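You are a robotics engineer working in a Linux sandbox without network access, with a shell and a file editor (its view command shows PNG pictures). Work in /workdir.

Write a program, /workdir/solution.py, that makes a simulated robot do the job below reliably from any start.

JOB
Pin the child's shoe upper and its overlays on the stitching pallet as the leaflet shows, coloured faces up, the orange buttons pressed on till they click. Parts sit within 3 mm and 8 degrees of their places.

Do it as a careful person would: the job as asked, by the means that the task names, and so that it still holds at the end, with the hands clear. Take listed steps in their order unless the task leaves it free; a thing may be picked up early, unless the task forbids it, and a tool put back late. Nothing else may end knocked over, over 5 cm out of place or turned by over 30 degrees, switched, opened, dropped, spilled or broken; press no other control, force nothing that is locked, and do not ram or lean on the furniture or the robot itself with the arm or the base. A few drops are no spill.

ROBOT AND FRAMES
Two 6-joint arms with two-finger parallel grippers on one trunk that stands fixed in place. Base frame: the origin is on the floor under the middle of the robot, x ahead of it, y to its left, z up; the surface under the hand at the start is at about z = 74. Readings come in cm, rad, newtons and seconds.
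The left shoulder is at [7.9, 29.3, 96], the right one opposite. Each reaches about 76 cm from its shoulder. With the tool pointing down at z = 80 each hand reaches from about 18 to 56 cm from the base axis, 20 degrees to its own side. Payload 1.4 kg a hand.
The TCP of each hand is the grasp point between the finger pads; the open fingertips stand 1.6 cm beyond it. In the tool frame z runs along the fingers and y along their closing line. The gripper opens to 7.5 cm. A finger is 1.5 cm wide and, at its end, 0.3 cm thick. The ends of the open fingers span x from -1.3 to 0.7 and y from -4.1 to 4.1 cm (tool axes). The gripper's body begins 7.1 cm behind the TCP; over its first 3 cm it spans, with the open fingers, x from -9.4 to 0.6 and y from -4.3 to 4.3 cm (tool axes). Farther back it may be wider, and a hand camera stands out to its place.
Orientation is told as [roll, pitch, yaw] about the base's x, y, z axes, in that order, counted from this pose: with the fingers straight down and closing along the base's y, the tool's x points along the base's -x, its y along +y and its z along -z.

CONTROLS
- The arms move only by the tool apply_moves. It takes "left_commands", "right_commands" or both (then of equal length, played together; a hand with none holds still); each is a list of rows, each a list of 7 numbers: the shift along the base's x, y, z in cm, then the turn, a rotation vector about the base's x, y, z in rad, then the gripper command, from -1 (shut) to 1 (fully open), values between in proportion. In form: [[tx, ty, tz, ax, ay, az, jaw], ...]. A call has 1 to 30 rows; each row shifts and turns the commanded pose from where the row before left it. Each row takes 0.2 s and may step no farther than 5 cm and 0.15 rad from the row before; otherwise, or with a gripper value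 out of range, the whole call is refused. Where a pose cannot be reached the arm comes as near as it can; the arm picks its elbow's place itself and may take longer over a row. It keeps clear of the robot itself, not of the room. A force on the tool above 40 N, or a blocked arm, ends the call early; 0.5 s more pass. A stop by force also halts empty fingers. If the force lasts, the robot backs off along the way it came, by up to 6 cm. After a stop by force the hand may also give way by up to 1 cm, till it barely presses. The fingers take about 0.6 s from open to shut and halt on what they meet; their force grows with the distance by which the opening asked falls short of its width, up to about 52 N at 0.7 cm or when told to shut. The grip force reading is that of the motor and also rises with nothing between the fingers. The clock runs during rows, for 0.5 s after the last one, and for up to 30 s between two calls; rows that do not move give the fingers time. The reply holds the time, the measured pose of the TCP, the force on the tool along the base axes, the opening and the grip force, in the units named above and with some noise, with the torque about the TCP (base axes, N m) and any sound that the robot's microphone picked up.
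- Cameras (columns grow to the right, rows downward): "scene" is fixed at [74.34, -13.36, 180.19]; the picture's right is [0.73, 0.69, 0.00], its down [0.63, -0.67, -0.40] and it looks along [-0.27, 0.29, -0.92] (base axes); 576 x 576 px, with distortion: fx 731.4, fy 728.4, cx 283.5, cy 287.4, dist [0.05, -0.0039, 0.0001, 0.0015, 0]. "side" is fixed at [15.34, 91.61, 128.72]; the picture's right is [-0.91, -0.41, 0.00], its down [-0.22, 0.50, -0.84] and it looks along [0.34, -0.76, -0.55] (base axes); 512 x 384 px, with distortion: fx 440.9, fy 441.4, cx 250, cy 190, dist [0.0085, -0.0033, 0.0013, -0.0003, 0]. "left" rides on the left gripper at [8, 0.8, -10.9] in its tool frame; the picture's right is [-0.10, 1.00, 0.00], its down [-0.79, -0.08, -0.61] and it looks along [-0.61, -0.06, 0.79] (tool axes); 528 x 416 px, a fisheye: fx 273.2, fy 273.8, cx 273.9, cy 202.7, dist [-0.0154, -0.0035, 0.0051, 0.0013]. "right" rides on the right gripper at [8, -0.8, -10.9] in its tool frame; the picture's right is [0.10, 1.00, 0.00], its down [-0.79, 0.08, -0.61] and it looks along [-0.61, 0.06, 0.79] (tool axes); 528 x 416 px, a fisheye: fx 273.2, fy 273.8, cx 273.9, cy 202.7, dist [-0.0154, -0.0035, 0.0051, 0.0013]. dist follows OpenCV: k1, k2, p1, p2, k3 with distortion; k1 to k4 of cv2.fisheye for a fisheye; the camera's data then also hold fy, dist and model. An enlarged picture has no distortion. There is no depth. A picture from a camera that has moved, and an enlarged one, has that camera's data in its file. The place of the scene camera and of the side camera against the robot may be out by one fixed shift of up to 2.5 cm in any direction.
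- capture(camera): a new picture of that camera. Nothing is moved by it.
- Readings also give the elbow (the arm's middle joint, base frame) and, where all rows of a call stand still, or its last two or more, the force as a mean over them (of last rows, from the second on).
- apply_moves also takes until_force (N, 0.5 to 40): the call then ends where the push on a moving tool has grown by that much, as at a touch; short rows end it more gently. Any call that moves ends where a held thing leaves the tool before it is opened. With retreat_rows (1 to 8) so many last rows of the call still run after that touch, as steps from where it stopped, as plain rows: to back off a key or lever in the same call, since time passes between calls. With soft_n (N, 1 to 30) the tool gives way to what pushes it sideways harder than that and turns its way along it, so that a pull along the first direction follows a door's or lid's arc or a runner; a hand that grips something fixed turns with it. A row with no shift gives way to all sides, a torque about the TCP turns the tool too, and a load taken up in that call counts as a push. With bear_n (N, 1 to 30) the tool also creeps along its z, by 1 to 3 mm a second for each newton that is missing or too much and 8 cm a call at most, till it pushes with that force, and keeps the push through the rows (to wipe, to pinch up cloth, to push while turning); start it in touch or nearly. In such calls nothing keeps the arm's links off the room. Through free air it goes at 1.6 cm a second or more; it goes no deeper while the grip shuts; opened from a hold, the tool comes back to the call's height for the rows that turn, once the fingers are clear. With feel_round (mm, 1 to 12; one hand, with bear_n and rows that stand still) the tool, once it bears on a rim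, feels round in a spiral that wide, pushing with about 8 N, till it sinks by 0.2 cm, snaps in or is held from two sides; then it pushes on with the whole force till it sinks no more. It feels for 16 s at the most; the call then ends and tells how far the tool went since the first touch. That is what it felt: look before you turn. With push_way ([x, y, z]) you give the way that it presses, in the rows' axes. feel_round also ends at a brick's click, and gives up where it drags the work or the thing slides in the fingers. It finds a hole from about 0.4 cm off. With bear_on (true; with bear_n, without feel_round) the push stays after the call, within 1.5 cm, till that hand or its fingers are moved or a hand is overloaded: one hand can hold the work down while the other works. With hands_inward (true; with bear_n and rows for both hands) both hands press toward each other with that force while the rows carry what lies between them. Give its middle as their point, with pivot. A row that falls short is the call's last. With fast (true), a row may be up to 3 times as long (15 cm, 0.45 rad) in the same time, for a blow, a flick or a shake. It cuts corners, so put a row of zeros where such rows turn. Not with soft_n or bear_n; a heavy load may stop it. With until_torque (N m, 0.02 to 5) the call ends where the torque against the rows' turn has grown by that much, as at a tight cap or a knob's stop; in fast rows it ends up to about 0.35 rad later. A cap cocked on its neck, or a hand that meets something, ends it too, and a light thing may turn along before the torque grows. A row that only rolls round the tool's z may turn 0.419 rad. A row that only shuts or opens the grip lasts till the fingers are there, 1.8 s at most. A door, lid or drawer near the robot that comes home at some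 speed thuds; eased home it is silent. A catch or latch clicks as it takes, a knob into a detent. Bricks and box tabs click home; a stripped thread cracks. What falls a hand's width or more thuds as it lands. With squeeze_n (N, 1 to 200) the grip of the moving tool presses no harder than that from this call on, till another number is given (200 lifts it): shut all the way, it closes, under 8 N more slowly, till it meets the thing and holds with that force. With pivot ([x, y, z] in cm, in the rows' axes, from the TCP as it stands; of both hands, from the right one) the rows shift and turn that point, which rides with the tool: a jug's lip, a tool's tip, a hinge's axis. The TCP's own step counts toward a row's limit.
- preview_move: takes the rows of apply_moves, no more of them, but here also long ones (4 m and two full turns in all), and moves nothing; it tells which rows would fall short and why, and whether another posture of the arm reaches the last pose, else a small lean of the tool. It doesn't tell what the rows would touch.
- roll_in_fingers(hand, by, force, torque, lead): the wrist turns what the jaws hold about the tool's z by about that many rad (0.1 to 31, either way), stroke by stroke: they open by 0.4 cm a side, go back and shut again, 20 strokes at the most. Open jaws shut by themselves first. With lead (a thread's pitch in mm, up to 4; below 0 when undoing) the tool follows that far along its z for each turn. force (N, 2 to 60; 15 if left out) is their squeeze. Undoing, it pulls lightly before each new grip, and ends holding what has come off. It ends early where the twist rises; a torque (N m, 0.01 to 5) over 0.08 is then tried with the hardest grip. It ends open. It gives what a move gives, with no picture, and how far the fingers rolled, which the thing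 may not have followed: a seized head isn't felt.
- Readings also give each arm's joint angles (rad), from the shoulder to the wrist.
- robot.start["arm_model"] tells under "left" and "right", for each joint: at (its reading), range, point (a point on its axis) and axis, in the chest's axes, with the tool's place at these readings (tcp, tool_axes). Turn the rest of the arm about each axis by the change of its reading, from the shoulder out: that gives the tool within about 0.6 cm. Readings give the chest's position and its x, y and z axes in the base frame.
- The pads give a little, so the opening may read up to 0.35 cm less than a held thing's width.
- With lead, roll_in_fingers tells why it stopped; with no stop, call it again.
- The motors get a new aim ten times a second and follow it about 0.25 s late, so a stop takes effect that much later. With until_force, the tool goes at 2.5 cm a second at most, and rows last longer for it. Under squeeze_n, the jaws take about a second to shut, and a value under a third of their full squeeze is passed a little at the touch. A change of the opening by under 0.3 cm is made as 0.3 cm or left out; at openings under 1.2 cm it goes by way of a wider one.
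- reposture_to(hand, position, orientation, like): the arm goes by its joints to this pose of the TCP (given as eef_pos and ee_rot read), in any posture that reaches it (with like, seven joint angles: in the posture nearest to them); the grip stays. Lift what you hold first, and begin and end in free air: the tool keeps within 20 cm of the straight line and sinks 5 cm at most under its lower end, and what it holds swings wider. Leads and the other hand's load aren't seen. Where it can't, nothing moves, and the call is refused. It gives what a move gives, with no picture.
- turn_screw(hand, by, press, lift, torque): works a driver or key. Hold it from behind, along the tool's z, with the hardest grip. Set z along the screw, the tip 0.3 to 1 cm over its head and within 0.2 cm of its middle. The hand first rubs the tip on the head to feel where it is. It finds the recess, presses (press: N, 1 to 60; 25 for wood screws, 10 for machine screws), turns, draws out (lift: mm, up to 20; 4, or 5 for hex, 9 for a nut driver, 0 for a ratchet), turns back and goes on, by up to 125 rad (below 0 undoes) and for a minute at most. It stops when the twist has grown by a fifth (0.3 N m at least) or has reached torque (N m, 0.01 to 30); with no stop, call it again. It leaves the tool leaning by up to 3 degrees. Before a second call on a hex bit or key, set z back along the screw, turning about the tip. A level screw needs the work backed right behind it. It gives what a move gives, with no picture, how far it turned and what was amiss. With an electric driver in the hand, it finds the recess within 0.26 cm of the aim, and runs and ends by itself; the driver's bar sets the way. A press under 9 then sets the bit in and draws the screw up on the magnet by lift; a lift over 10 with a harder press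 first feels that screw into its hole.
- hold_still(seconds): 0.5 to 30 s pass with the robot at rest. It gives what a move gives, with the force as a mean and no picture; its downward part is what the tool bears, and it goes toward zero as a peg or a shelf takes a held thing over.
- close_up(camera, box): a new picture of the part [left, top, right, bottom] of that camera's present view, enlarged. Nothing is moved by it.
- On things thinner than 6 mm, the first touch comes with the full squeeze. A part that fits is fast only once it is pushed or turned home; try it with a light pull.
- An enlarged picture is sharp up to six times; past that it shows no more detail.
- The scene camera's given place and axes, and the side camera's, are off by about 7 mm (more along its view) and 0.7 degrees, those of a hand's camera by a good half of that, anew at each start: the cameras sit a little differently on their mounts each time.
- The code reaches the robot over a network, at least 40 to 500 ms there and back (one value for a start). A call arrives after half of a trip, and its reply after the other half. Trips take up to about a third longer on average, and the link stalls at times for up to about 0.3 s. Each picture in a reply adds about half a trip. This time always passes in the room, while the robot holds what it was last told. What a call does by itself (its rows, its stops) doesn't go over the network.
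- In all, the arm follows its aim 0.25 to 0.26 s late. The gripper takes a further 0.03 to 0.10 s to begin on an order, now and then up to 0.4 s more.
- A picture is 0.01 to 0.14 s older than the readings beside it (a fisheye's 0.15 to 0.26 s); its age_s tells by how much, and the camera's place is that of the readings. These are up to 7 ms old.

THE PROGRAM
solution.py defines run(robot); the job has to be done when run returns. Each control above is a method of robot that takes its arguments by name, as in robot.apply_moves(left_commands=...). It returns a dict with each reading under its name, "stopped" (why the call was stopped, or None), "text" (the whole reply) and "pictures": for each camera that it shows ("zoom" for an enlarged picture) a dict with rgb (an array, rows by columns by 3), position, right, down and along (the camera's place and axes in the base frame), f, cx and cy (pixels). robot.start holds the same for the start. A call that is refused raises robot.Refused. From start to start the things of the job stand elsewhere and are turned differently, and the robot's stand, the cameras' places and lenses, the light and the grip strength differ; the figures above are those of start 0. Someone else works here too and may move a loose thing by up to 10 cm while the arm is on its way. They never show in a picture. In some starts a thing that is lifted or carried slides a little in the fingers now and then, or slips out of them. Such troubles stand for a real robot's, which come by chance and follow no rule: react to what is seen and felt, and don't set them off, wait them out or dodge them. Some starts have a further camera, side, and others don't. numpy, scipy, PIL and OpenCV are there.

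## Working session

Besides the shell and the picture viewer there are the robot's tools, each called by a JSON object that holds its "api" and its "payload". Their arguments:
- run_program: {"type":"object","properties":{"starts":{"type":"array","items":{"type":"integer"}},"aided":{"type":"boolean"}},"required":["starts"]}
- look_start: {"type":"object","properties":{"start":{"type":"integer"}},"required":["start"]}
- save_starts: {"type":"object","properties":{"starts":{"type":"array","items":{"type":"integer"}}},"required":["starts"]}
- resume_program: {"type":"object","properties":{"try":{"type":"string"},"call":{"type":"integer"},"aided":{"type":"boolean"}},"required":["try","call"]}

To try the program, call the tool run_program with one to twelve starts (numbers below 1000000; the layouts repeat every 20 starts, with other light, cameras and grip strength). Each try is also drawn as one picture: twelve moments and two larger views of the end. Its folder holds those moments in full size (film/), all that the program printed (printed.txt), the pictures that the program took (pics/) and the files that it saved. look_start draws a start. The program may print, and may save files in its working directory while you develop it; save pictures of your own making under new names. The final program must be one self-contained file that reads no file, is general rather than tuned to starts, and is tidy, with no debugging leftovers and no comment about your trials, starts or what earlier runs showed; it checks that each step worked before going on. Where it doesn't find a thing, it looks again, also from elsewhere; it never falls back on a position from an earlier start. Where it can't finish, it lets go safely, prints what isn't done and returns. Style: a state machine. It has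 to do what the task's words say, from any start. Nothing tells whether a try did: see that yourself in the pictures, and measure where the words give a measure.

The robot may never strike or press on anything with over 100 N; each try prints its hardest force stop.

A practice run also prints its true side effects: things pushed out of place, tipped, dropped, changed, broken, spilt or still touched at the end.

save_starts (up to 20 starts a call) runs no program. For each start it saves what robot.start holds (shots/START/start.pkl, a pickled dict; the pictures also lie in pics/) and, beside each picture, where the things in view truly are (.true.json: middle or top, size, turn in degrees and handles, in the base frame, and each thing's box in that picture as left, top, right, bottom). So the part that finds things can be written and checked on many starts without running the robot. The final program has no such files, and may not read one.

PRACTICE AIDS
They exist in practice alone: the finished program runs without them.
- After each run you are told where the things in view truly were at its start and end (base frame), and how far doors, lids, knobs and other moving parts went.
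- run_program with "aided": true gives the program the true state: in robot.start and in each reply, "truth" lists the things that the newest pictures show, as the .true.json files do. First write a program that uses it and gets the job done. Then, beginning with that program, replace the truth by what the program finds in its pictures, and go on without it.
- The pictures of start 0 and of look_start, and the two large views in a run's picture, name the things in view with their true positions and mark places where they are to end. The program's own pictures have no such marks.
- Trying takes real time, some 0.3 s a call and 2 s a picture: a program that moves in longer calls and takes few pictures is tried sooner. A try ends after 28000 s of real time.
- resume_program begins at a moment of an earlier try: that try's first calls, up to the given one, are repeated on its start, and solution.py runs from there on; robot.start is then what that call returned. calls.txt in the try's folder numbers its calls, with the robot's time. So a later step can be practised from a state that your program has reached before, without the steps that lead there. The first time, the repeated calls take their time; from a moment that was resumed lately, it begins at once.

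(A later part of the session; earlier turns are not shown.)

```bash
cd /workdir && ls -la . src tools runs && cat src/kin.py src/shapes.py
```

```text
.:
total 44
drwxr-xr-x  8 agent agent 4096 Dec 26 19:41 .
drwxr-xr-x 22 root  root  4096 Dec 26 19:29 ..
drwxr-xr-x  2 agent agent 4096 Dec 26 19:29 pics
drwxr-xr-x 13 agent agent 4096 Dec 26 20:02 runs
drwxr-xr-x 22 agent agent 4096 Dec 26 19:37 shots
-rw-r--r--  1 agent agent 6897 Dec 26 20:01 solution.py
drwxr-xr-x  2 agent agent 4096 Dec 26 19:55 src
drwxr-xr-x  3 agent agent 4096 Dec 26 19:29 start0
drwxr-xr-x  2 agent agent 4096 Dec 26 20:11 tools

runs:
total 52
drwxr-xr-x 13 agent agent 4096 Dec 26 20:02 .
drwxr-xr-x  8 agent agent 4096 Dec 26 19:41 ..
drwxr-xr-x  4 agent agent 4096 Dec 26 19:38 002_start0
drwxr-xr-x  4 agent agent 4096 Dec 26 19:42 003_start0
drwxr-xr-x  4 agent agent 4096 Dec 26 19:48 004_start2
drwxr-xr-x  4 agent agent 4096 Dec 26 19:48 004_start9
drwxr-xr-x  4 agent agent 4096 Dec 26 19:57 005_start4
drwxr-xr-x  4 agent agent 4096 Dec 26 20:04 006_start14
drwxr-xr-x  4 agent agent 4096 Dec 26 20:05 006_start26
drwxr-xr-x  4 agent agent 4096 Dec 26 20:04 006_start3
drwxr-xr-x  4 agent agent 4096 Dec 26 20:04 006_start45
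drwxr-xr-x  4 agent agent 4096 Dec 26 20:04 006_start50
drwxr-xr-x  4 agent agent 4096 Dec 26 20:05 006_start8

src:
total 40
drwxr-xr-x 2 agent agent  4096 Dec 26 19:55 .
drwxr-xr-x 8 agent agent  4096 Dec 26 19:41 ..
-rw-r--r-- 1 agent agent  2019 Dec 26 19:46 exp_base.py
-rw-r--r-- 1 agent agent  4743 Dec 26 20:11 kin.py
-rw-r--r-- 1 agent agent  2414 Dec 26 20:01 shapes.py
-rw-r--r-- 1 agent agent 15719 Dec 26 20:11 vision.py

tools:
total 60
drwxr-xr-x 2 agent agent 4096 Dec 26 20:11 .
drwxr-xr-x 8 agent agent 4096 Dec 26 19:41 ..
-rw-r--r-- 1 agent agent 1607 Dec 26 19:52 colstat.py
-rw-r--r-- 1 agent agent  947 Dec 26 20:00 fing1.py
-rw-r--r-- 1 agent agent 2196 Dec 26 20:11 fing2.py
-rw-r--r-- 1 agent agent 1269 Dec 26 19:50 geo1.py
-rw-r--r-- 1 agent agent 4775 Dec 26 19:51 geo2.py
-rw-r--r-- 1 agent agent  849 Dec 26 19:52 geo3.py
-rw-r--r-- 1 agent agent 1287 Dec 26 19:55 geo4.py
-rw-r--r-- 1 agent agent 2889 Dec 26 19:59 geo5.py
-rw-r--r-- 1 agent agent  684 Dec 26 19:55 lib.py
-rw-r--r-- 1 agent agent  797 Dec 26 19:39 mont.py
-rw-r--r-- 1 agent agent 2273 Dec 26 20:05 mot1.py
-rw-r--r-- 1 agent agent  929 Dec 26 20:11 vgrasp.py
import math

import cv2
import numpy as np
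from scipy.ndimage import gaussian_filter1d
from scipy.spatial.transform import Rotation

UP = np.array([0.0, 0.0, 1.0])
TOOL_DOWN = np.diag([-1.0, 1.0, -1.0])


# ---------------------------------------------------------------- rigid poses

def unit(v):
    return v / np.linalg.norm(v, axis=-1, keepdims=True)


def turn(vector):
    return cv2.Rodrigues(np.asarray(vector, float))[0]


def turn_vector(R):
    return Rotation.from_matrix(R).as_rotvec()


def pose(R=None, p=(0.0, 0.0, 0.0)):
    T = np.eye(4)
    if R is not None:
        T[:3, :3] = R
    T[:3, 3] = p
    return T


def flat_pose(x, y, z, yaw):
    return pose(turn([0, 0, yaw]), (x, y, z))


def inverse(T):
    return pose(T[:3, :3].T, -T[:3, :3].T @ T[:3, 3])


def carry(T, points):
    return np.asarray(points, float) @ T[:3, :3].T + T[:3, 3]


def shifted(T, shift):
    return pose(T[:3, :3], T[:3, 3] + np.asarray(shift, float))


def raised(T, height):
    return shifted(T, (0.0, 0.0, height))


def yaw_of(T):
    return math.atan2(T[1, 0] - T[0, 1], T[0, 0] + T[1, 1])


def tilt_of(T):
    return math.acos(np.clip(T[2, 2], -1, 1))


def wrap(angle):
    return (angle + math.pi) % (2 * math.pi) - math.pi


def tool_turn(yaw, lean):
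    """Tool axes with a level closing line, the fingers leaning towards the heading `yaw`."""
    return turn([0, 0, yaw]) @ turn([0, -lean, 0]) @ TOOL_DOWN


# ---------------------------------------------------------------- arm geometry

class Chain:
    """Closed-form inverse kinematics of one arm, built from the robot's own arm model."""

    def __init__(self, model, chest):
        joints = [0, 1, 3, 4, 5, 6]
        point = np.array(model["point"])[joints] + chest
        axis = np.array(model["axis"])[joints]
        self.limits = np.array(model["range"])[joints]
        home = pose(np.array(model["tool_axes"]).T, np.array(model["tcp"]) + chest)
        wrist = point[5] + axis[5] * ((point[4] - point[5]) @ axis[5])
        self.base = np.array([point[0][0], point[0][1], point[1][2]])
        self.offset = np.linalg.norm((point[1] - point[0])[:2])
        self.upper = np.linalg.norm(point[2] - point[1])
        self.lower = np.linalg.norm(point[3] - point[2])
        self.drop = np.linalg.norm(wrist - point[3])
        self.wrist = carry(inverse(home), wrist)
        out = unit((wrist - self.base) * [1, 1, 0])
        side = np.cross(UP, out)
        self.signs = np.sign([axis[0] @ UP, axis[1] @ side, axis[2] @ side, axis[3] @ side,
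                              axis[4] @ out, axis[5] @ home[:3, 2]])
        self.zero = np.array(model["at"])[joints] - self.signs * self._shape(home)[0]

    def _shape(self, T):
        wrist = carry(T, self.wrist)
        heading = math.atan2(wrist[1] - self.base[1], wrist[0] - self.base[0])
        R = turn([0, 0, -heading]) @ T[:3, :3]
        along = R[:, 2]
        pitch = math.atan2(-along[0], -along[2])
        hinge = np.array([math.cos(pitch), 0.0, -math.sin(pitch)])
        r = math.hypot(*(wrist - self.base)[:2]) - self.offset + self.drop * math.sin(pitch)
        h = wrist[2] - self.base[2] + self.drop * math.cos(pitch)
        span = math.hypot(r, h)
        bend = math.acos(np.clip((span ** 2 - self.upper ** 2 - self.lower ** 2) / (2 * self.upper * self.lower), -1, 1))
        upper = -math.atan2(h, r) - math.atan2(self.lower * math.sin(bend), self.upper + self.lower * math.cos(bend))
        roll = math.atan2(R[:, 1] @ hinge, -R[:, 0] @ hinge)
        angles = [heading, upper, bend, pitch - upper - bend, math.asin(np.clip(along[1], -1, 1)), roll]
        return np.array(angles), self.upper + self.lower - span

    def solve(self, T):
        """Joint angles for a tool pose, and how many cm the arm could still stretch."""
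        angles, spare = self._shape(T)
        return self.zero + self.signs * angles, spare

    def tool(self, q):
        """The tool pose at these joint angles."""
        heading, upper, bend, flex, side, roll = self.signs * (q - self.zero)
        pitch = upper + bend + flex
        r = self.offset + self.upper * math.cos(upper) + self.lower * math.cos(upper + bend) - self.drop * math.sin(pitch)
        h = -self.upper * math.sin(upper) - self.lower * math.sin(upper + bend) - self.drop * math.cos(pitch)
        swing = turn([0, 0, heading])
        R = swing @ turn([0, pitch, 0]) @ turn([side, 0, 0]) @ TOOL_DOWN @ turn([0, 0, roll])
        return pose(R, self.base + swing @ [r, 0, h] - R @ self.wrist)

    def margin(self, T):
        """Room left to the nearest limit, in cm of stretch or tenths of a radian."""
        q, spare = self.solve(T)
        return min(spare, 10 * np.min(np.minimum(q - self.limits[:, 0], self.limits[:, 1] - q)))


# ---------------------------------------------------------------- the things of the job (cm)
# Each flat part's frame lies in its coloured face; the pallet's lies in its top, toe towards -y.

def mirrored(half):
    return np.array(half + [(-x, y) for x, y in reversed(half)])


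VAMP_OUTLINE = np.vstack([
    [(-0.76, 0.0)],
    [(-1.33, 0.42), (-1.51, 1.14), (-1.40, 1.85), (-1.23, 2.5), (-0.73, 4.07), (-0.44, 5.25), (-0.33, 6.12),
     (-0.37, 6.78), (-0.61, 7.60), (-0.97, 8.25), (-1.36, 8.83), (-2.58, 9.54), (-3.21, 9.73), (-3.87, 9.78),
     (-4.62, 9.70), (-7.17, 9.15), (-9.55, 8.76), (-9.72, 8.65), (-9.78, 8.42), (-8.69, 3.68), (-7.81, -0.5),
     (-7.53, -1.64), (-7.0, -3.4), (-6.58, -4.63), (-6.01, -5.82), (-5.31, -6.87), (-4.40, -7.76), (-3.23, -8.40),
     (-1.95, -8.67), (-0.62, -8.76), (0.62, -8.76), (1.95, -8.67), (3.23, -8.40), (4.40, -7.76), (5.31, -6.87),
     (6.01, -5.82), (6.58, -4.63), (7.0, -3.4), (7.53, -1.64), (7.81, -0.5), (8.69, 3.68), (9.78, 8.42), (9.72, 8.65),
     (9.55, 8.76), (7.17, 9.15), (4.62, 9.70), (3.87, 9.78), (3.21, 9.73), (2.58, 9.54), (1.36, 8.83), (0.97, 8.25),
     (0.61, 7.60), (0.37, 6.78), (0.33, 6.12), (0.44, 5.25), (0.73, 4.07), (1.23, 2.5), (1.40, 1.85), (1.51, 1.14),
     (1.34, 0.42)]])*[1.003,0.998]
PINS = np.array([(0.0, -7.19), (-4.715, -5.58), (4.715, -5.58), (-3.02, 0.345), (3.02, 0.345), (-2.595, 6.34),
                 (2.595, 6.34), (-5.48, 5.0), (5.48, 5.0), (-7.655, 4.69), (7.655, 4.69)])
PALLET_OUTLINE = np.array([(-11.78, -11.78), (11.78, -11.78), (11.78, 11.78), (-11.78, 11.78)])
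TOE_OUTLINE = mirrored([(0.62, -1.55), (1.95, -1.46), (3.23, -1.19), (4.40, -0.54), (5.31, 0.36), (6.01, 1.40),
                        (6.58, 2.62), (7.08, 4.16), (7.05, 4.31), (6.92, 4.40), (6.05, 4.40), (5.94, 4.33), (5.62, 3.90),
                        (5.15, 3.42), (4.62, 2.98), (4.04, 2.61), (3.55, 2.36), (2.9, 2.09), (2.05, 1.83), (1.3, 1.69),
                        (0.4, 1.60)])
EYESTAY_OUTLINE = mirrored([(3.5, -0.9), (3.73, -0.86), (3.92, -0.73), (4.05, -0.53), (4.1, -0.3), (4.1, 0.3),
                            (4.05, 0.53), (3.92, 0.73), (3.73, 0.86), (3.5, 0.9)])
PANEL_OUTLINE = mirrored([(1.1, -2.1), (1.27, -2.06), (1.40, -1.97), (1.49, -1.82), (2.54, 1.56), (2.55, 1.78),
                          (2.45, 1.99), (2.29, 2.08), (2.15, 2.1)])
PALLET_THICK, PIN_HEIGHT, PIN_TIP_RADIUS = 1.0, 1.39, 0.1
PIXEL_ORIGIN = -0.5
```

```bash
cd /workdir && cat src/vision.py src/exp_base.py tools/lib.py tools/fing2.py tools/mont.py; nproc; free -g
```

```text
# ---------------------------------------------------------------- pictures

def logs(rgb):
    v = np.log(rgb + 6.0)
    return v[..., 1], v[..., 0] - v[..., 1], v[..., 2] - v[..., 1]


def green(rgb):
    _, r, b = logs(rgb)
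    return -r - 0.5 * b


def red(rgb):
    _, r, b = logs(rgb)
    return r + 0.8 * b


def blue(rgb):
    _, r, b = logs(rgb)
    return b - r


def orange(rgb):
    _, r, b = logs(rgb)
    return 0.7 * r - b


def white(rgb):
    g, _, b = logs(rgb)
    return 0.6 * g + 1.2 * b


def dark(rgb):
    g, _, b = logs(rgb)
    return b - 0.4 * g


class View:
    """One picture with its lens model and the camera's stated place."""

    def __init__(self, picture):
        self.rgb = picture["rgb"].astype(np.float32)
        self.size = np.array(self.rgb.shape[1::-1])
        axes = np.array([picture["right"], picture["down"], picture["along"]]).T
        self.place = pose(Rotation.from_matrix(axes).as_matrix(), picture["position"])
        self.focal = np.array([picture["f"], picture.get("fy", picture["f"])])
        self.centre = np.array([picture["cx"], picture["cy"]]) + PIXEL_ORIGIN
        self.fisheye = picture.get("model") == "fisheye"
        self.dist = np.array(picture.get("dist", np.zeros(5)), float)
        self.hidden = np.zeros(self.rgb.shape[:2], np.uint8)
        self.hidden[cv2.blur(self.rgb.max(axis=2), (3, 3)) < 3] = 1

    def project(self, points):
        """Pixels of points given in the camera's frame."""
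        k = self.dist
        if self.fisheye:
            r = np.hypot(points[..., 0], points[..., 1]) + 1e-9
            t = np.arctan2(r, points[..., 2])
            s = np.minimum(t, 1.3) ** 2
            xy = points[..., :2] * (t * (1 + s * (k[0] + s * (k[1] + s * (k[2] + s * k[3])))) / r)[..., None]
        else:
            x, y = np.moveaxis(points[..., :2] / np.maximum(points[..., 2:], 0.1), -1, 0)
            s = np.minimum(x * x + y * y, 1.0)
            gain = 1 + s * (k[0] + s * (k[1] + s * k[4]))
            xy = np.stack([x * gain + 2 * k[2] * x * y + k[3] * (s + 2 * x * x),
                           y * gain + 2 * k[3] * x * y + k[2] * (s + 2 * y * y)], -1)
        return xy * self.focal + self.centre

    def rays(self, pixels):
        """Unit directions, in the camera's frame, of pixels."""
        pixels = np.asarray(pixels, float)
        flat = (pixels - self.centre) / self.focal
        for _ in range(6):
            if self.fisheye:
                t = np.linalg.norm(flat, axis=-1, keepdims=True) + 1e-9
                rays = np.concatenate([flat * np.sin(t) / t, np.cos(t)], -1)
            else:
                rays = unit(np.concatenate([flat, np.ones_like(flat[..., :1])], -1))
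            flat = flat + (pixels - self.project(rays)) / self.focal
        return rays

    def colours(self, pixels):
        return cv2.remap(self.rgb, pixels.astype(np.float32), None, cv2.INTER_LINEAR, borderMode=cv2.BORDER_REPLICATE)

    def shows(self, pixels, border=3):
        inside = np.all((pixels >= border) & (pixels <= self.size - 1 - border), axis=-1)
        at = np.clip(np.rint(pixels), 0, self.size - 1).astype(int)
        return inside & (self.hidden[at[..., 1], at[..., 0]] == 0)

    def hide(self, outline, grow):
        """Marks what lies behind a closed outline, given in the camera's frame, as not to be searched."""
        pixels = np.rint(np.clip(self.project(outline), -4000, 4000)).astype(np.int32)
        cv2.fillPoly(self.hidden, [pixels], 1)
        cv2.polylines(self.hidden, [pixels], True, 1, max(1, int(round(2 * grow))))

    def scale(self, point):
        """Pixels per cm at a point given in the camera's frame."""
        return self.focal[0] / np.linalg.norm(point)

    def from_above(self, camera, box, height, pitch):
        """The picture laid out on the level plane at `height`: rows along x, columns along y."""
        x, y = np.meshgrid(np.arange(box[0], box[2], pitch), np.arange(box[1], box[3], pitch), indexing="ij")
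        local = carry(inverse(camera), np.dstack([x, y, np.full_like(x, height)]))
        pixels = self.project(local)
        return self.colours(pixels), self.shows(pixels, 1) & (local[..., 2] > 1)


# ---------------------------------------------------------------- marks that a model is matched by

def ring(centre, radius, count=16):
    angles = np.arange(count) * 2 * math.pi / count
    return np.asarray(centre, float) + radius * np.c_[np.cos(angles), np.sin(angles)]


def at_height(points, z):
    return np.c_[points, np.full(len(points), z)]


def spread(corners, step, closed=True):
    """Evenly spaced points along a polyline, with the normals on its right-hand side."""
    corners = np.asarray(corners, float)
    path = np.vstack([corners, corners[:1]]) if closed else corners
    sides = np.diff(path, axis=0)
    ends = np.r_[0, np.cumsum(np.linalg.norm(sides, axis=1))]
    count = max(int(round(ends[-1] / step)), 2)
    along = (np.arange(count) + 0.5) * ends[-1] / count
    side = unit(sides[np.searchsorted(ends, along) - 1])
    points = np.stack([np.interp(along, ends, column) for column in path.T], -1)
    return points, np.c_[side[:, 1], -side[:, 0]]


def peak_offset(values, index):
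    """Sub-sample place of each row's peak at `index`."""
    rows = np.arange(len(values))
    index = np.clip(index, 1, values.shape[1] - 2)
    a, b, c = values[rows, index - 1], values[rows, index], values[rows, index + 1]
    return index + np.clip(0.5 * (a - c) / np.minimum(a - 2 * b + c, -1e-6), -1, 1)


class Edge:
    """An anticlockwise outline where the colour `tone` ends; `thick` is the depth of its side wall."""

    fine = False

    def __init__(self, corners, z, thick, tone, step, contrast=0.12, sigma=0.5, closed=True):
        points, normals = spread(corners, step, closed)
        self.points, self.normals = at_height(points, z), at_height(normals, 0)
        self.thick, self.tone, self.contrast, self.sigma = thick, tone, contrast, sigma

    def profiles(self, view, T, reach):
        """The visible samples and the colours across them, half a pixel apart."""
        facing = np.sum((inverse(T)[:3, 3] - self.points) * self.normals, axis=1) > 0
        points = self.points - np.outer(facing, UP) * self.thick
        pixels = view.project(carry(T, points))
        along = view.project(carry(T, points + 0.01 * np.cross(UP, self.normals))) - pixels
        across = view.project(carry(T, points + 0.01 * self.normals)) - pixels
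        normals = unit(along[:, ::-1] * [1, -1] + 1e-12)
        normals *= np.sign(np.sum(normals * across, axis=1, keepdims=True))
        wall = np.sum((pixels - view.project(carry(T, self.points))) * normals, axis=1)
        seen = view.shows(pixels) & view.shows(pixels + 2 * normals) & view.shows(pixels - 2 * normals)
        steps = np.arange(-2 * int(reach + 4), 2 * int(reach + 4) + 1) / 2.0
        return points[seen], pixels[seen], normals[seen], wall[seen], steps

    @staticmethod
    def across(view, pixels, normals, steps):
        line = pixels[:, None] + normals[:, None] * steps[None, :, None]
        side = normals[:, None, ::-1] * [1, -1]
        return sum(view.colours(line + k * side) for k in (-1, 0, 1)) / 3, view.shows(line, 1)

    def match(self, view, T, reach):
        points, pixels, normals, wall, steps = self.profiles(view, T, reach)
        if not len(points):
            return None
        rgb, seen = self.across(view, pixels, normals, steps)
        width = 2.0 if reach < 8 else 3.5
        fall = -gaussian_filter1d(self.tone(rgb), width, axis=1, order=1) * width * 2.5
        score = np.tanh(fall / (3 * self.contrast))
        if self.thick:
            shade = -gaussian_filter1d(logs(rgb)[0], width, axis=1, order=1) * width * 2.5
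            inner = np.clip(np.arange(len(steps)) - np.rint(2 * wall)[:, None].astype(int), 0, len(steps) - 1)
            score += 0.4 * np.tanh(np.take_along_axis(shade, inner, 1) / 0.3) * (wall[:, None] > 3) * (score > 0.2)
        score = np.where(seen & (np.abs(steps) <= reach), score * (1 - 0.35 * (steps / reach) ** 2), -1)
        best = np.argmax(score, axis=1)
        slope = np.linalg.norm(gaussian_filter1d(rgb, 1.6, axis=1, order=1), axis=2)
        near = np.abs(np.arange(len(steps)) - best[:, None]) <= 3
        place = peak_offset(slope, np.argmax(slope * near, axis=1))
        found = fall[np.arange(len(best)), best] > self.contrast
        return Matches(points, pixels + normals * (steps[0] + place / 2)[:, None], normals, found, self.sigma)


class Rim(Edge):
    """A hole's or an eyelet's rim, which may be lighter or darker than what surrounds it."""

    fine = True

    def __init__(self, centres, radius, z, sigma=0.5):
        circle = ring((0, 0), 1.0, 12)
        self.points = at_height(np.vstack([np.add(c, radius * circle) for c in centres]), z)
        self.normals = at_height(np.tile(circle, (len(centres), 1)), 0)
        self.thick, self.sigma, self.radius = 0.0, sigma, radius

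    def match(self, view, T, reach):
        points, pixels, normals, _, steps = self.profiles(view, T, reach)
        if not len(points) or view.scale(carry(T, points[0])) * self.radius < 7:
            return None
        rgb, _ = self.across(view, pixels, normals, steps)
        slope = np.linalg.norm(gaussian_filter1d(rgb, 1.6, axis=1, order=1), axis=2)
        best = np.argmax(np.sqrt(slope) * np.maximum(1 - 0.7 * (steps / reach) ** 2, 0), axis=1)
        found = slope[np.arange(len(best)), best] > 2.0
        return Matches(points, pixels + normals * (steps[0] + peak_offset(slope, best) / 2)[:, None], normals, found, self.sigma)


class Line(Edge):
    """A thin white printed line."""

    def __init__(self, corners, z, step, width):
        super().__init__(corners, z, 0.0, None, step, sigma=0.4)
        self.width = width

    def match(self, view, T, reach):
        points, pixels, normals, _, steps = self.profiles(view, T, reach + 3)
        if not len(points):
            return None
        rgb, seen = self.across(view, pixels, normals, steps)
        light = rgb[..., 0] + rgb[..., 2] + 12
        half = max(1.0, 0.5 * self.width * view.scale(carry(T, points.mean(axis=0))))
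        core = gaussian_filter1d(light, 1.4 * half, axis=1)
        gap = int(round(2 * half + 4))
        ridge = np.log(core / np.maximum(np.roll(core, gap, 1), np.roll(core, -gap, 1)))
        score = np.where(seen & (np.abs(steps) <= reach), np.tanh(ridge / 0.3) * (1 - 0.35 * (steps / reach) ** 2), -1)
        best = np.argmax(score, axis=1)
        near = np.abs(np.arange(len(steps)) - best[:, None]) <= 2
        place = peak_offset(core, np.argmax(core * near, axis=1))
        found = ridge[np.arange(len(best)), best] > 0.07
        return Matches(points, pixels + normals * (steps[0] + place / 2)[:, None], normals, found, self.sigma)


class Tips:
    """The bright flat tips of pins."""

    fine = True

    def __init__(self, points, radius, sigma=0.25):
        self.points, self.radius, self.sigma = np.asarray(points, float), radius, sigma

    def match(self, view, T, reach):
        rows = []
        for point in self.points:
            pixel = view.project(carry(T, point))
            if not view.shows(pixel + ring((0, 0), 3, 4)).all():
                continue
            axes = view.project(carry(T, point + self.radius * np.eye(3)[:2])) - pixel
            size = np.linalg.norm(axes, 2)
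            shape = axes.T @ axes + 1.2 * np.eye(2)
            half = int(2.2 * size + 3)
            grid = np.dstack(np.meshgrid(*[np.arange(-half, half + 0.1, 0.5)] * 2))
            r = np.sqrt(np.einsum("...i,ij,...j", grid, np.linalg.inv(shape), grid))
            disc, halo = np.clip(1.25 - r, 0, 0.5), np.clip(0.45 - np.abs(r - 1.6), 0, 1)
            span = half + int(reach) + 1
            patch = view.colours(pixel + np.dstack(np.meshgrid(*[np.arange(-span, span + 0.1, 0.5)] * 2)))
            light = patch.min(axis=2) + 6
            inner, outer = (cv2.matchTemplate(light, (k / k.sum()).astype(np.float32), cv2.TM_CCORR) for k in (disc, halo))
            gain = inner - outer
            i, j = np.unravel_index(np.argmax(gain), gain.shape)
            place = np.array([peak_offset(gain[i:i + 1], np.array([j]))[0], peak_offset(gain.T[j:j + 1], np.array([i]))[0]])
            found = inner[i, j] > 1.15 * outer[i, j] and 0 < min(i, j) and max(i, j) < len(gain) - 1
            rows += [(point, pixel + (place - (len(gain) - 1) / 2) / 2, normal, found) for normal in np.eye(2)]
        return Matches(*map(np.array, zip(*rows)), self.sigma) if rows else None


class Matches:
    """Model points and where a picture shows them, along one direction each."""

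    def __init__(self, points, pixels, normals, found, sigma):
        self.tried = len(points)
        self.points, self.pixels, self.normals = points[found], pixels[found], normals[found]
        self.sigma = sigma

    def misses(self, view, T):
        return np.sum((view.project(carry(T, self.points)) - self.pixels) * self.normals, axis=1)


class Fit:
    """The pose, in the camera's frame, at which a model's marks agree best with a picture.

    `slack` gives how far the guess may be out: cm along and radians about the model's own axes.
    """

    def __init__(self, view, marks, guess, slack, reaches, pivot=(0.0, 0.0, 0.0)):
        self.view, self.guess, self.slack = view, guess, np.asarray(slack, float)
        self.pivot = np.asarray(pivot, float)
        self.change = np.zeros(6)
        self.spread = np.diag(self.slack ** 2)
        self.refine(marks, reaches)

    def pose_at(self, change):
        R = turn(change[3:])
        return self.guess @ pose(R, change[:3] + self.pivot - R @ self.pivot)

    def refine(self, marks, reaches):
        for reach in reaches:
            self.pose = self.pose_at(self.change)
            self.matches = [(mark, mark.match(self.view, self.pose, reach)) for mark in marks if reach <= 4 or not mark.fine]
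            self.matches = [(mark, m) for mark, m in self.matches if m is not None]
            self.settle(reach)
        self.pose = self.pose_at(self.change)

    def settle(self, reach):
        groups = [m for _, m in self.matches if len(m.points)]
        if not groups:
            return
        both = Matches(*[np.concatenate([getattr(m, k) for m in groups]) for k in ("points", "pixels", "normals")],
                       slice(None), np.concatenate([np.full(len(m.points), m.sigma) for m in groups]))
        for width in np.geomspace(reach, max(reach / 4, 0.8), 5):
            miss = both.misses(self.view, self.pose_at(self.change))
            J = np.stack([both.misses(self.view, self.pose_at(self.change + 1e-4 * e)) - miss for e in np.eye(6)], 1) / 1e-4
            weight = 1 / (1 + (miss / width) ** 2) ** 2 / (both.sigma * max(1.0, reach / 1.5)) ** 2
            self.spread = np.linalg.inv(J.T @ (J * weight[:, None]) + np.diag(self.slack ** -2))
            self.change -= self.spread @ (J.T @ (weight * miss) + self.change / self.slack ** 2)

    def agreeing(self, only=None, within=1.3):
        """How many of the visible samples agree with the pose, and how many were visible."""
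        groups = [m for mark, m in self.matches if only is None or mark in only]
        return (sum(int(np.sum(np.abs(m.misses(self.view, self.pose)) < within)) for m in groups),
                sum(m.tried for m in groups))

    def share(self, only=None):
        good, tried = self.agreeing(only)
        return good / (tried + 4)

    def doubt(self, point):
        """Standard error, in cm, of a model point's place."""
        J = np.c_[np.eye(3), np.cross(np.eye(3), np.asarray(point) - self.pivot).T]
        return math.sqrt(np.trace(J @ self.spread @ J.T))
import pickle, time
np.set_printoptions(precision=3,suppress=True,linewidth=170)
class XHand:
    def __init__(s,robot,name,r):
        s.robot=robot;s.name=name;s.jaw=1.0
        s.read(r); s.cmd=s.T.copy()
    def read(s,r):
        s.r=r
        s.T=pose(Rotation.from_euler('xyz',r[s.name+'_ee_rot']).as_matrix()@TOOL_DOWN,r[s.name+'_eef_pos']); s.gap=r[s.name+'_finger_gap']
    def rows(s,rows,**k):
        r=s.robot.apply_moves(**{s.name+'_commands':[[float(v) for v in x] for x in rows]},**k); s.read(r)
        if r['stopped']: print('STOP',r['stopped'])
        return r
    def go(s,T,step=3.0,**k):
        d=T[:3,3]-s.cmd[:3,3]; w=turn_vector(T[:3,:3]@s.cmd[:3,:3].T)
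        n=max(1,int(math.ceil(max(np.linalg.norm(d)/step,np.linalg.norm(w)/0.14))))
        r=s.rows([[*(d/n),*(w/n),s.jaw]]*n,**k); s.cmd=T.copy()
        return r
    def grip(s,j,**k):
        s.jaw=j; return s.rows([[0,0,0,0,0,0,j]],**k)
LOG=[]
def snap(robot,cam,box=None,hand=None,tag=''):
    r=robot.capture(camera=cam) if box is None else robot.close_up(camera=cam,box=[int(b) for b in box])
    p=dict(list(r['pictures'].values())[0]); p['cam']=cam;p['tag']=tag;p['box']=box
    if hand: p['T']=hand.T.copy();p['gap']=hand.gap;p['cmd']=hand.cmd.copy();p['q']=hand.r[hand.name+'_joint angles']
    LOG.append(p); return p
def save(): pickle.dump(LOG,open('log.pkl','wb'))
def proj(p,X):
    X=np.atleast_2d(X); R=np.array([p['right'],p['down'],p['along']]); c=(X-p['position'])@R.T
    if p.get('model')=='fisheye':
        r=np.hypot(c[:,0],c[:,1]); th=np.arctan2(r,c[:,2]); k=p['dist']; t=th*(1+k[0]*th**2+k[1]*th**4+k[2]*th**6+k[3]*th**8); xy=c[:,:2]*(t/r)[:,None]
    else:
        xy=c[:,:2]/c[:,2:]
        if 'dist' in p: r2=(xy**2).sum(1,keepdims=True); xy=xy*(1+p['dist'][0]*r2+p['dist'][1]*r2**2)
    return xy*[p['f'],p.get('fy',p['f'])]+[p['cx'],p['cy']]
def truth(r,name): return [t for t in r['truth'] if t['name']==name]
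def P(x,y,z,yaw=0,lean=0): return pose(tool_turn(np.radians(yaw),np.radians(lean)),(x,y,z))
import sys,pickle,glob,os
def load(*names):
    g={}
    exec(compile(''.join(open(f'/workdir/src/{n}.py').read() for n in names),'src','exec'),g)
    return g
def draw(g,fit,scale=1):
    import cv2,numpy as np
    v=fit.view; im=np.uint8(np.clip(v.rgb*np.where(v.hidden[...,None]>0,0.75,1),0,255))[...,::-1]
    im=cv2.resize(im,None,fx=scale,fy=scale,interpolation=cv2.INTER_CUBIC)
    for mark,m in fit.matches:
        if not len(m.points): continue
        for p,r in zip(v.project(g['carry'](fit.pose,m.points)),m.misses(v,fit.pose)):
            cv2.circle(im,tuple(np.int32(((p+.5)*scale-.5)*16)),14,(0,255,255) if abs(r)<1.3 else (255,0,255),-1,cv2.LINE_AA,4)
    return im
from lib import *
g=load('kin','vision','shapes'); globals().update(g)
from scipy.optimize import least_squares
np.set_printoptions(precision=3,suppress=True,linewidth=170)
FACE=pose(np.array([[0,0,1.],[1,0,0],[0,1,0]]),(0.65,0,0))
def marks(gap):
    out=[]
    for part,step in (([(1.35,-2.7),(0.7,-1.2)],.1),([(0.7,-1.2),(0.2,1.45)],.1),([(0.13,1.6),(0.05,1.6)],.02)):
        c=np.array(part)+[gap/2,0]
        out+=[Edge(c,0,0,dark,step,0.08,closed=False),Edge((c*[-1,1])[::-1],0,0,dark,step,0.08,closed=False)]
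    return out
G=[]
for run in ('004_start2','004_start9'):
    L=pickle.load(open(f'runs/{run}/log.pkl','rb'))
    for cam in('left','right'):
        ps=[p for p in L if p['tag']=='fing' and p['box'] is not None and p['cam']==cam][::-1]
        T=None;fs=[]
        for p in ps:
            v=View(p)
            if T is None:
                T=inverse(v.place)@p['T']@FACE
                f=max((Fit(v,marks(p['gap']),T@pose(None,(a,b,0)),[.5,.5,.3,.003,.003,.003],[25,12,6,3,2]) for a in(-.6,0,.6) for b in(-.5,0,.5)),key=lambda f:f.share())
            else: f=Fit(v,marks(p['gap']),T,[.5,.5,.5,.005,.005,.005],[8,6,3,2])
            T=f.pose; fs.append((p,f))
            print(run,cam,p['gap'],'%.2f'%f.share(),(inverse(p['T'])@v.place@T)[:3,3])
        G.append(fs)
def res(x,show=False):
    r=[];o={}
    for k,fs in enumerate(G):
        d=x[5+6*k:11+6*k]; T=fs[-1][1].pose@pose(turn(d[3:]),d[:3]); r.append(d[3:]/0.007)
        for p,f in fs:
            for i,(mark,m) in enumerate(f.matches):
                P=m.points.copy()
                if not len(P): continue
                s=np.sign(P[:,0]); z=P[:,1]
                if abs(mark.normals[0,1])>.9: pass
                elif z.max()<-1.2: P[:,0]+=s*(x[0]+x[1]*(z+1.2))
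                else: P[:,0]+=s*(x[2]+x[3]*(z+1.2))
                e=np.sum((f.view.project(carry(T,P))-m.pixels)*m.normals,1); r.append(e/.3)
        if show: print((inverse(p['T'])@f.view.place@T)[:3,3],np.degrees(turn_vector((inverse(p['T'])@f.view.place@T@inverse(FACE))[:3,:3])))
    return np.r_[np.concatenate(r),x[4]]
s=least_squares(res,np.zeros(5+6*len(G)),loss='cauchy',x_scale='jac'); print(s.x[:4],np.std(res(s.x,True))*.3)
import sys,cv2,numpy as np
def mont(files,out,cols=2,scale=1.0,label=True):
    ims=[cv2.imread(f) if isinstance(f,str) else f for f in files]
    ims=[cv2.resize(i,None,fx=scale,fy=scale,interpolation=cv2.INTER_CUBIC if scale>1 else cv2.INTER_AREA) for i in ims]
    h=max(i.shape[0] for i in ims);w=max(i.shape[1] for i in ims)
    rows=(len(ims)+cols-1)//cols
    M=np.zeros((rows*h,cols*w,3),np.uint8)
    for k,i in enumerate(ims):
        r,c=divmod(k,cols);M[r*h:r*h+i.shape[0],c*w:c*w+i.shape[1]]=i
        if label and isinstance(files[k],str): cv2.putText(M,'/'.join(files[k].split('/')[-3:]).replace('/pics','').replace('.png',''),(c*w+3,r*h+12),0,0.4,(0,255,255),1)
    cv2.imwrite(out,M)
if __name__=='__main__':
    mont(sys.argv[4:],sys.argv[1],int(sys.argv[2]),float(sys.argv[3]))
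2
               total        used        free      shared  buff/cache   available
Mem:               3           0           3           0           0           3
Swap:              0           0           0
```

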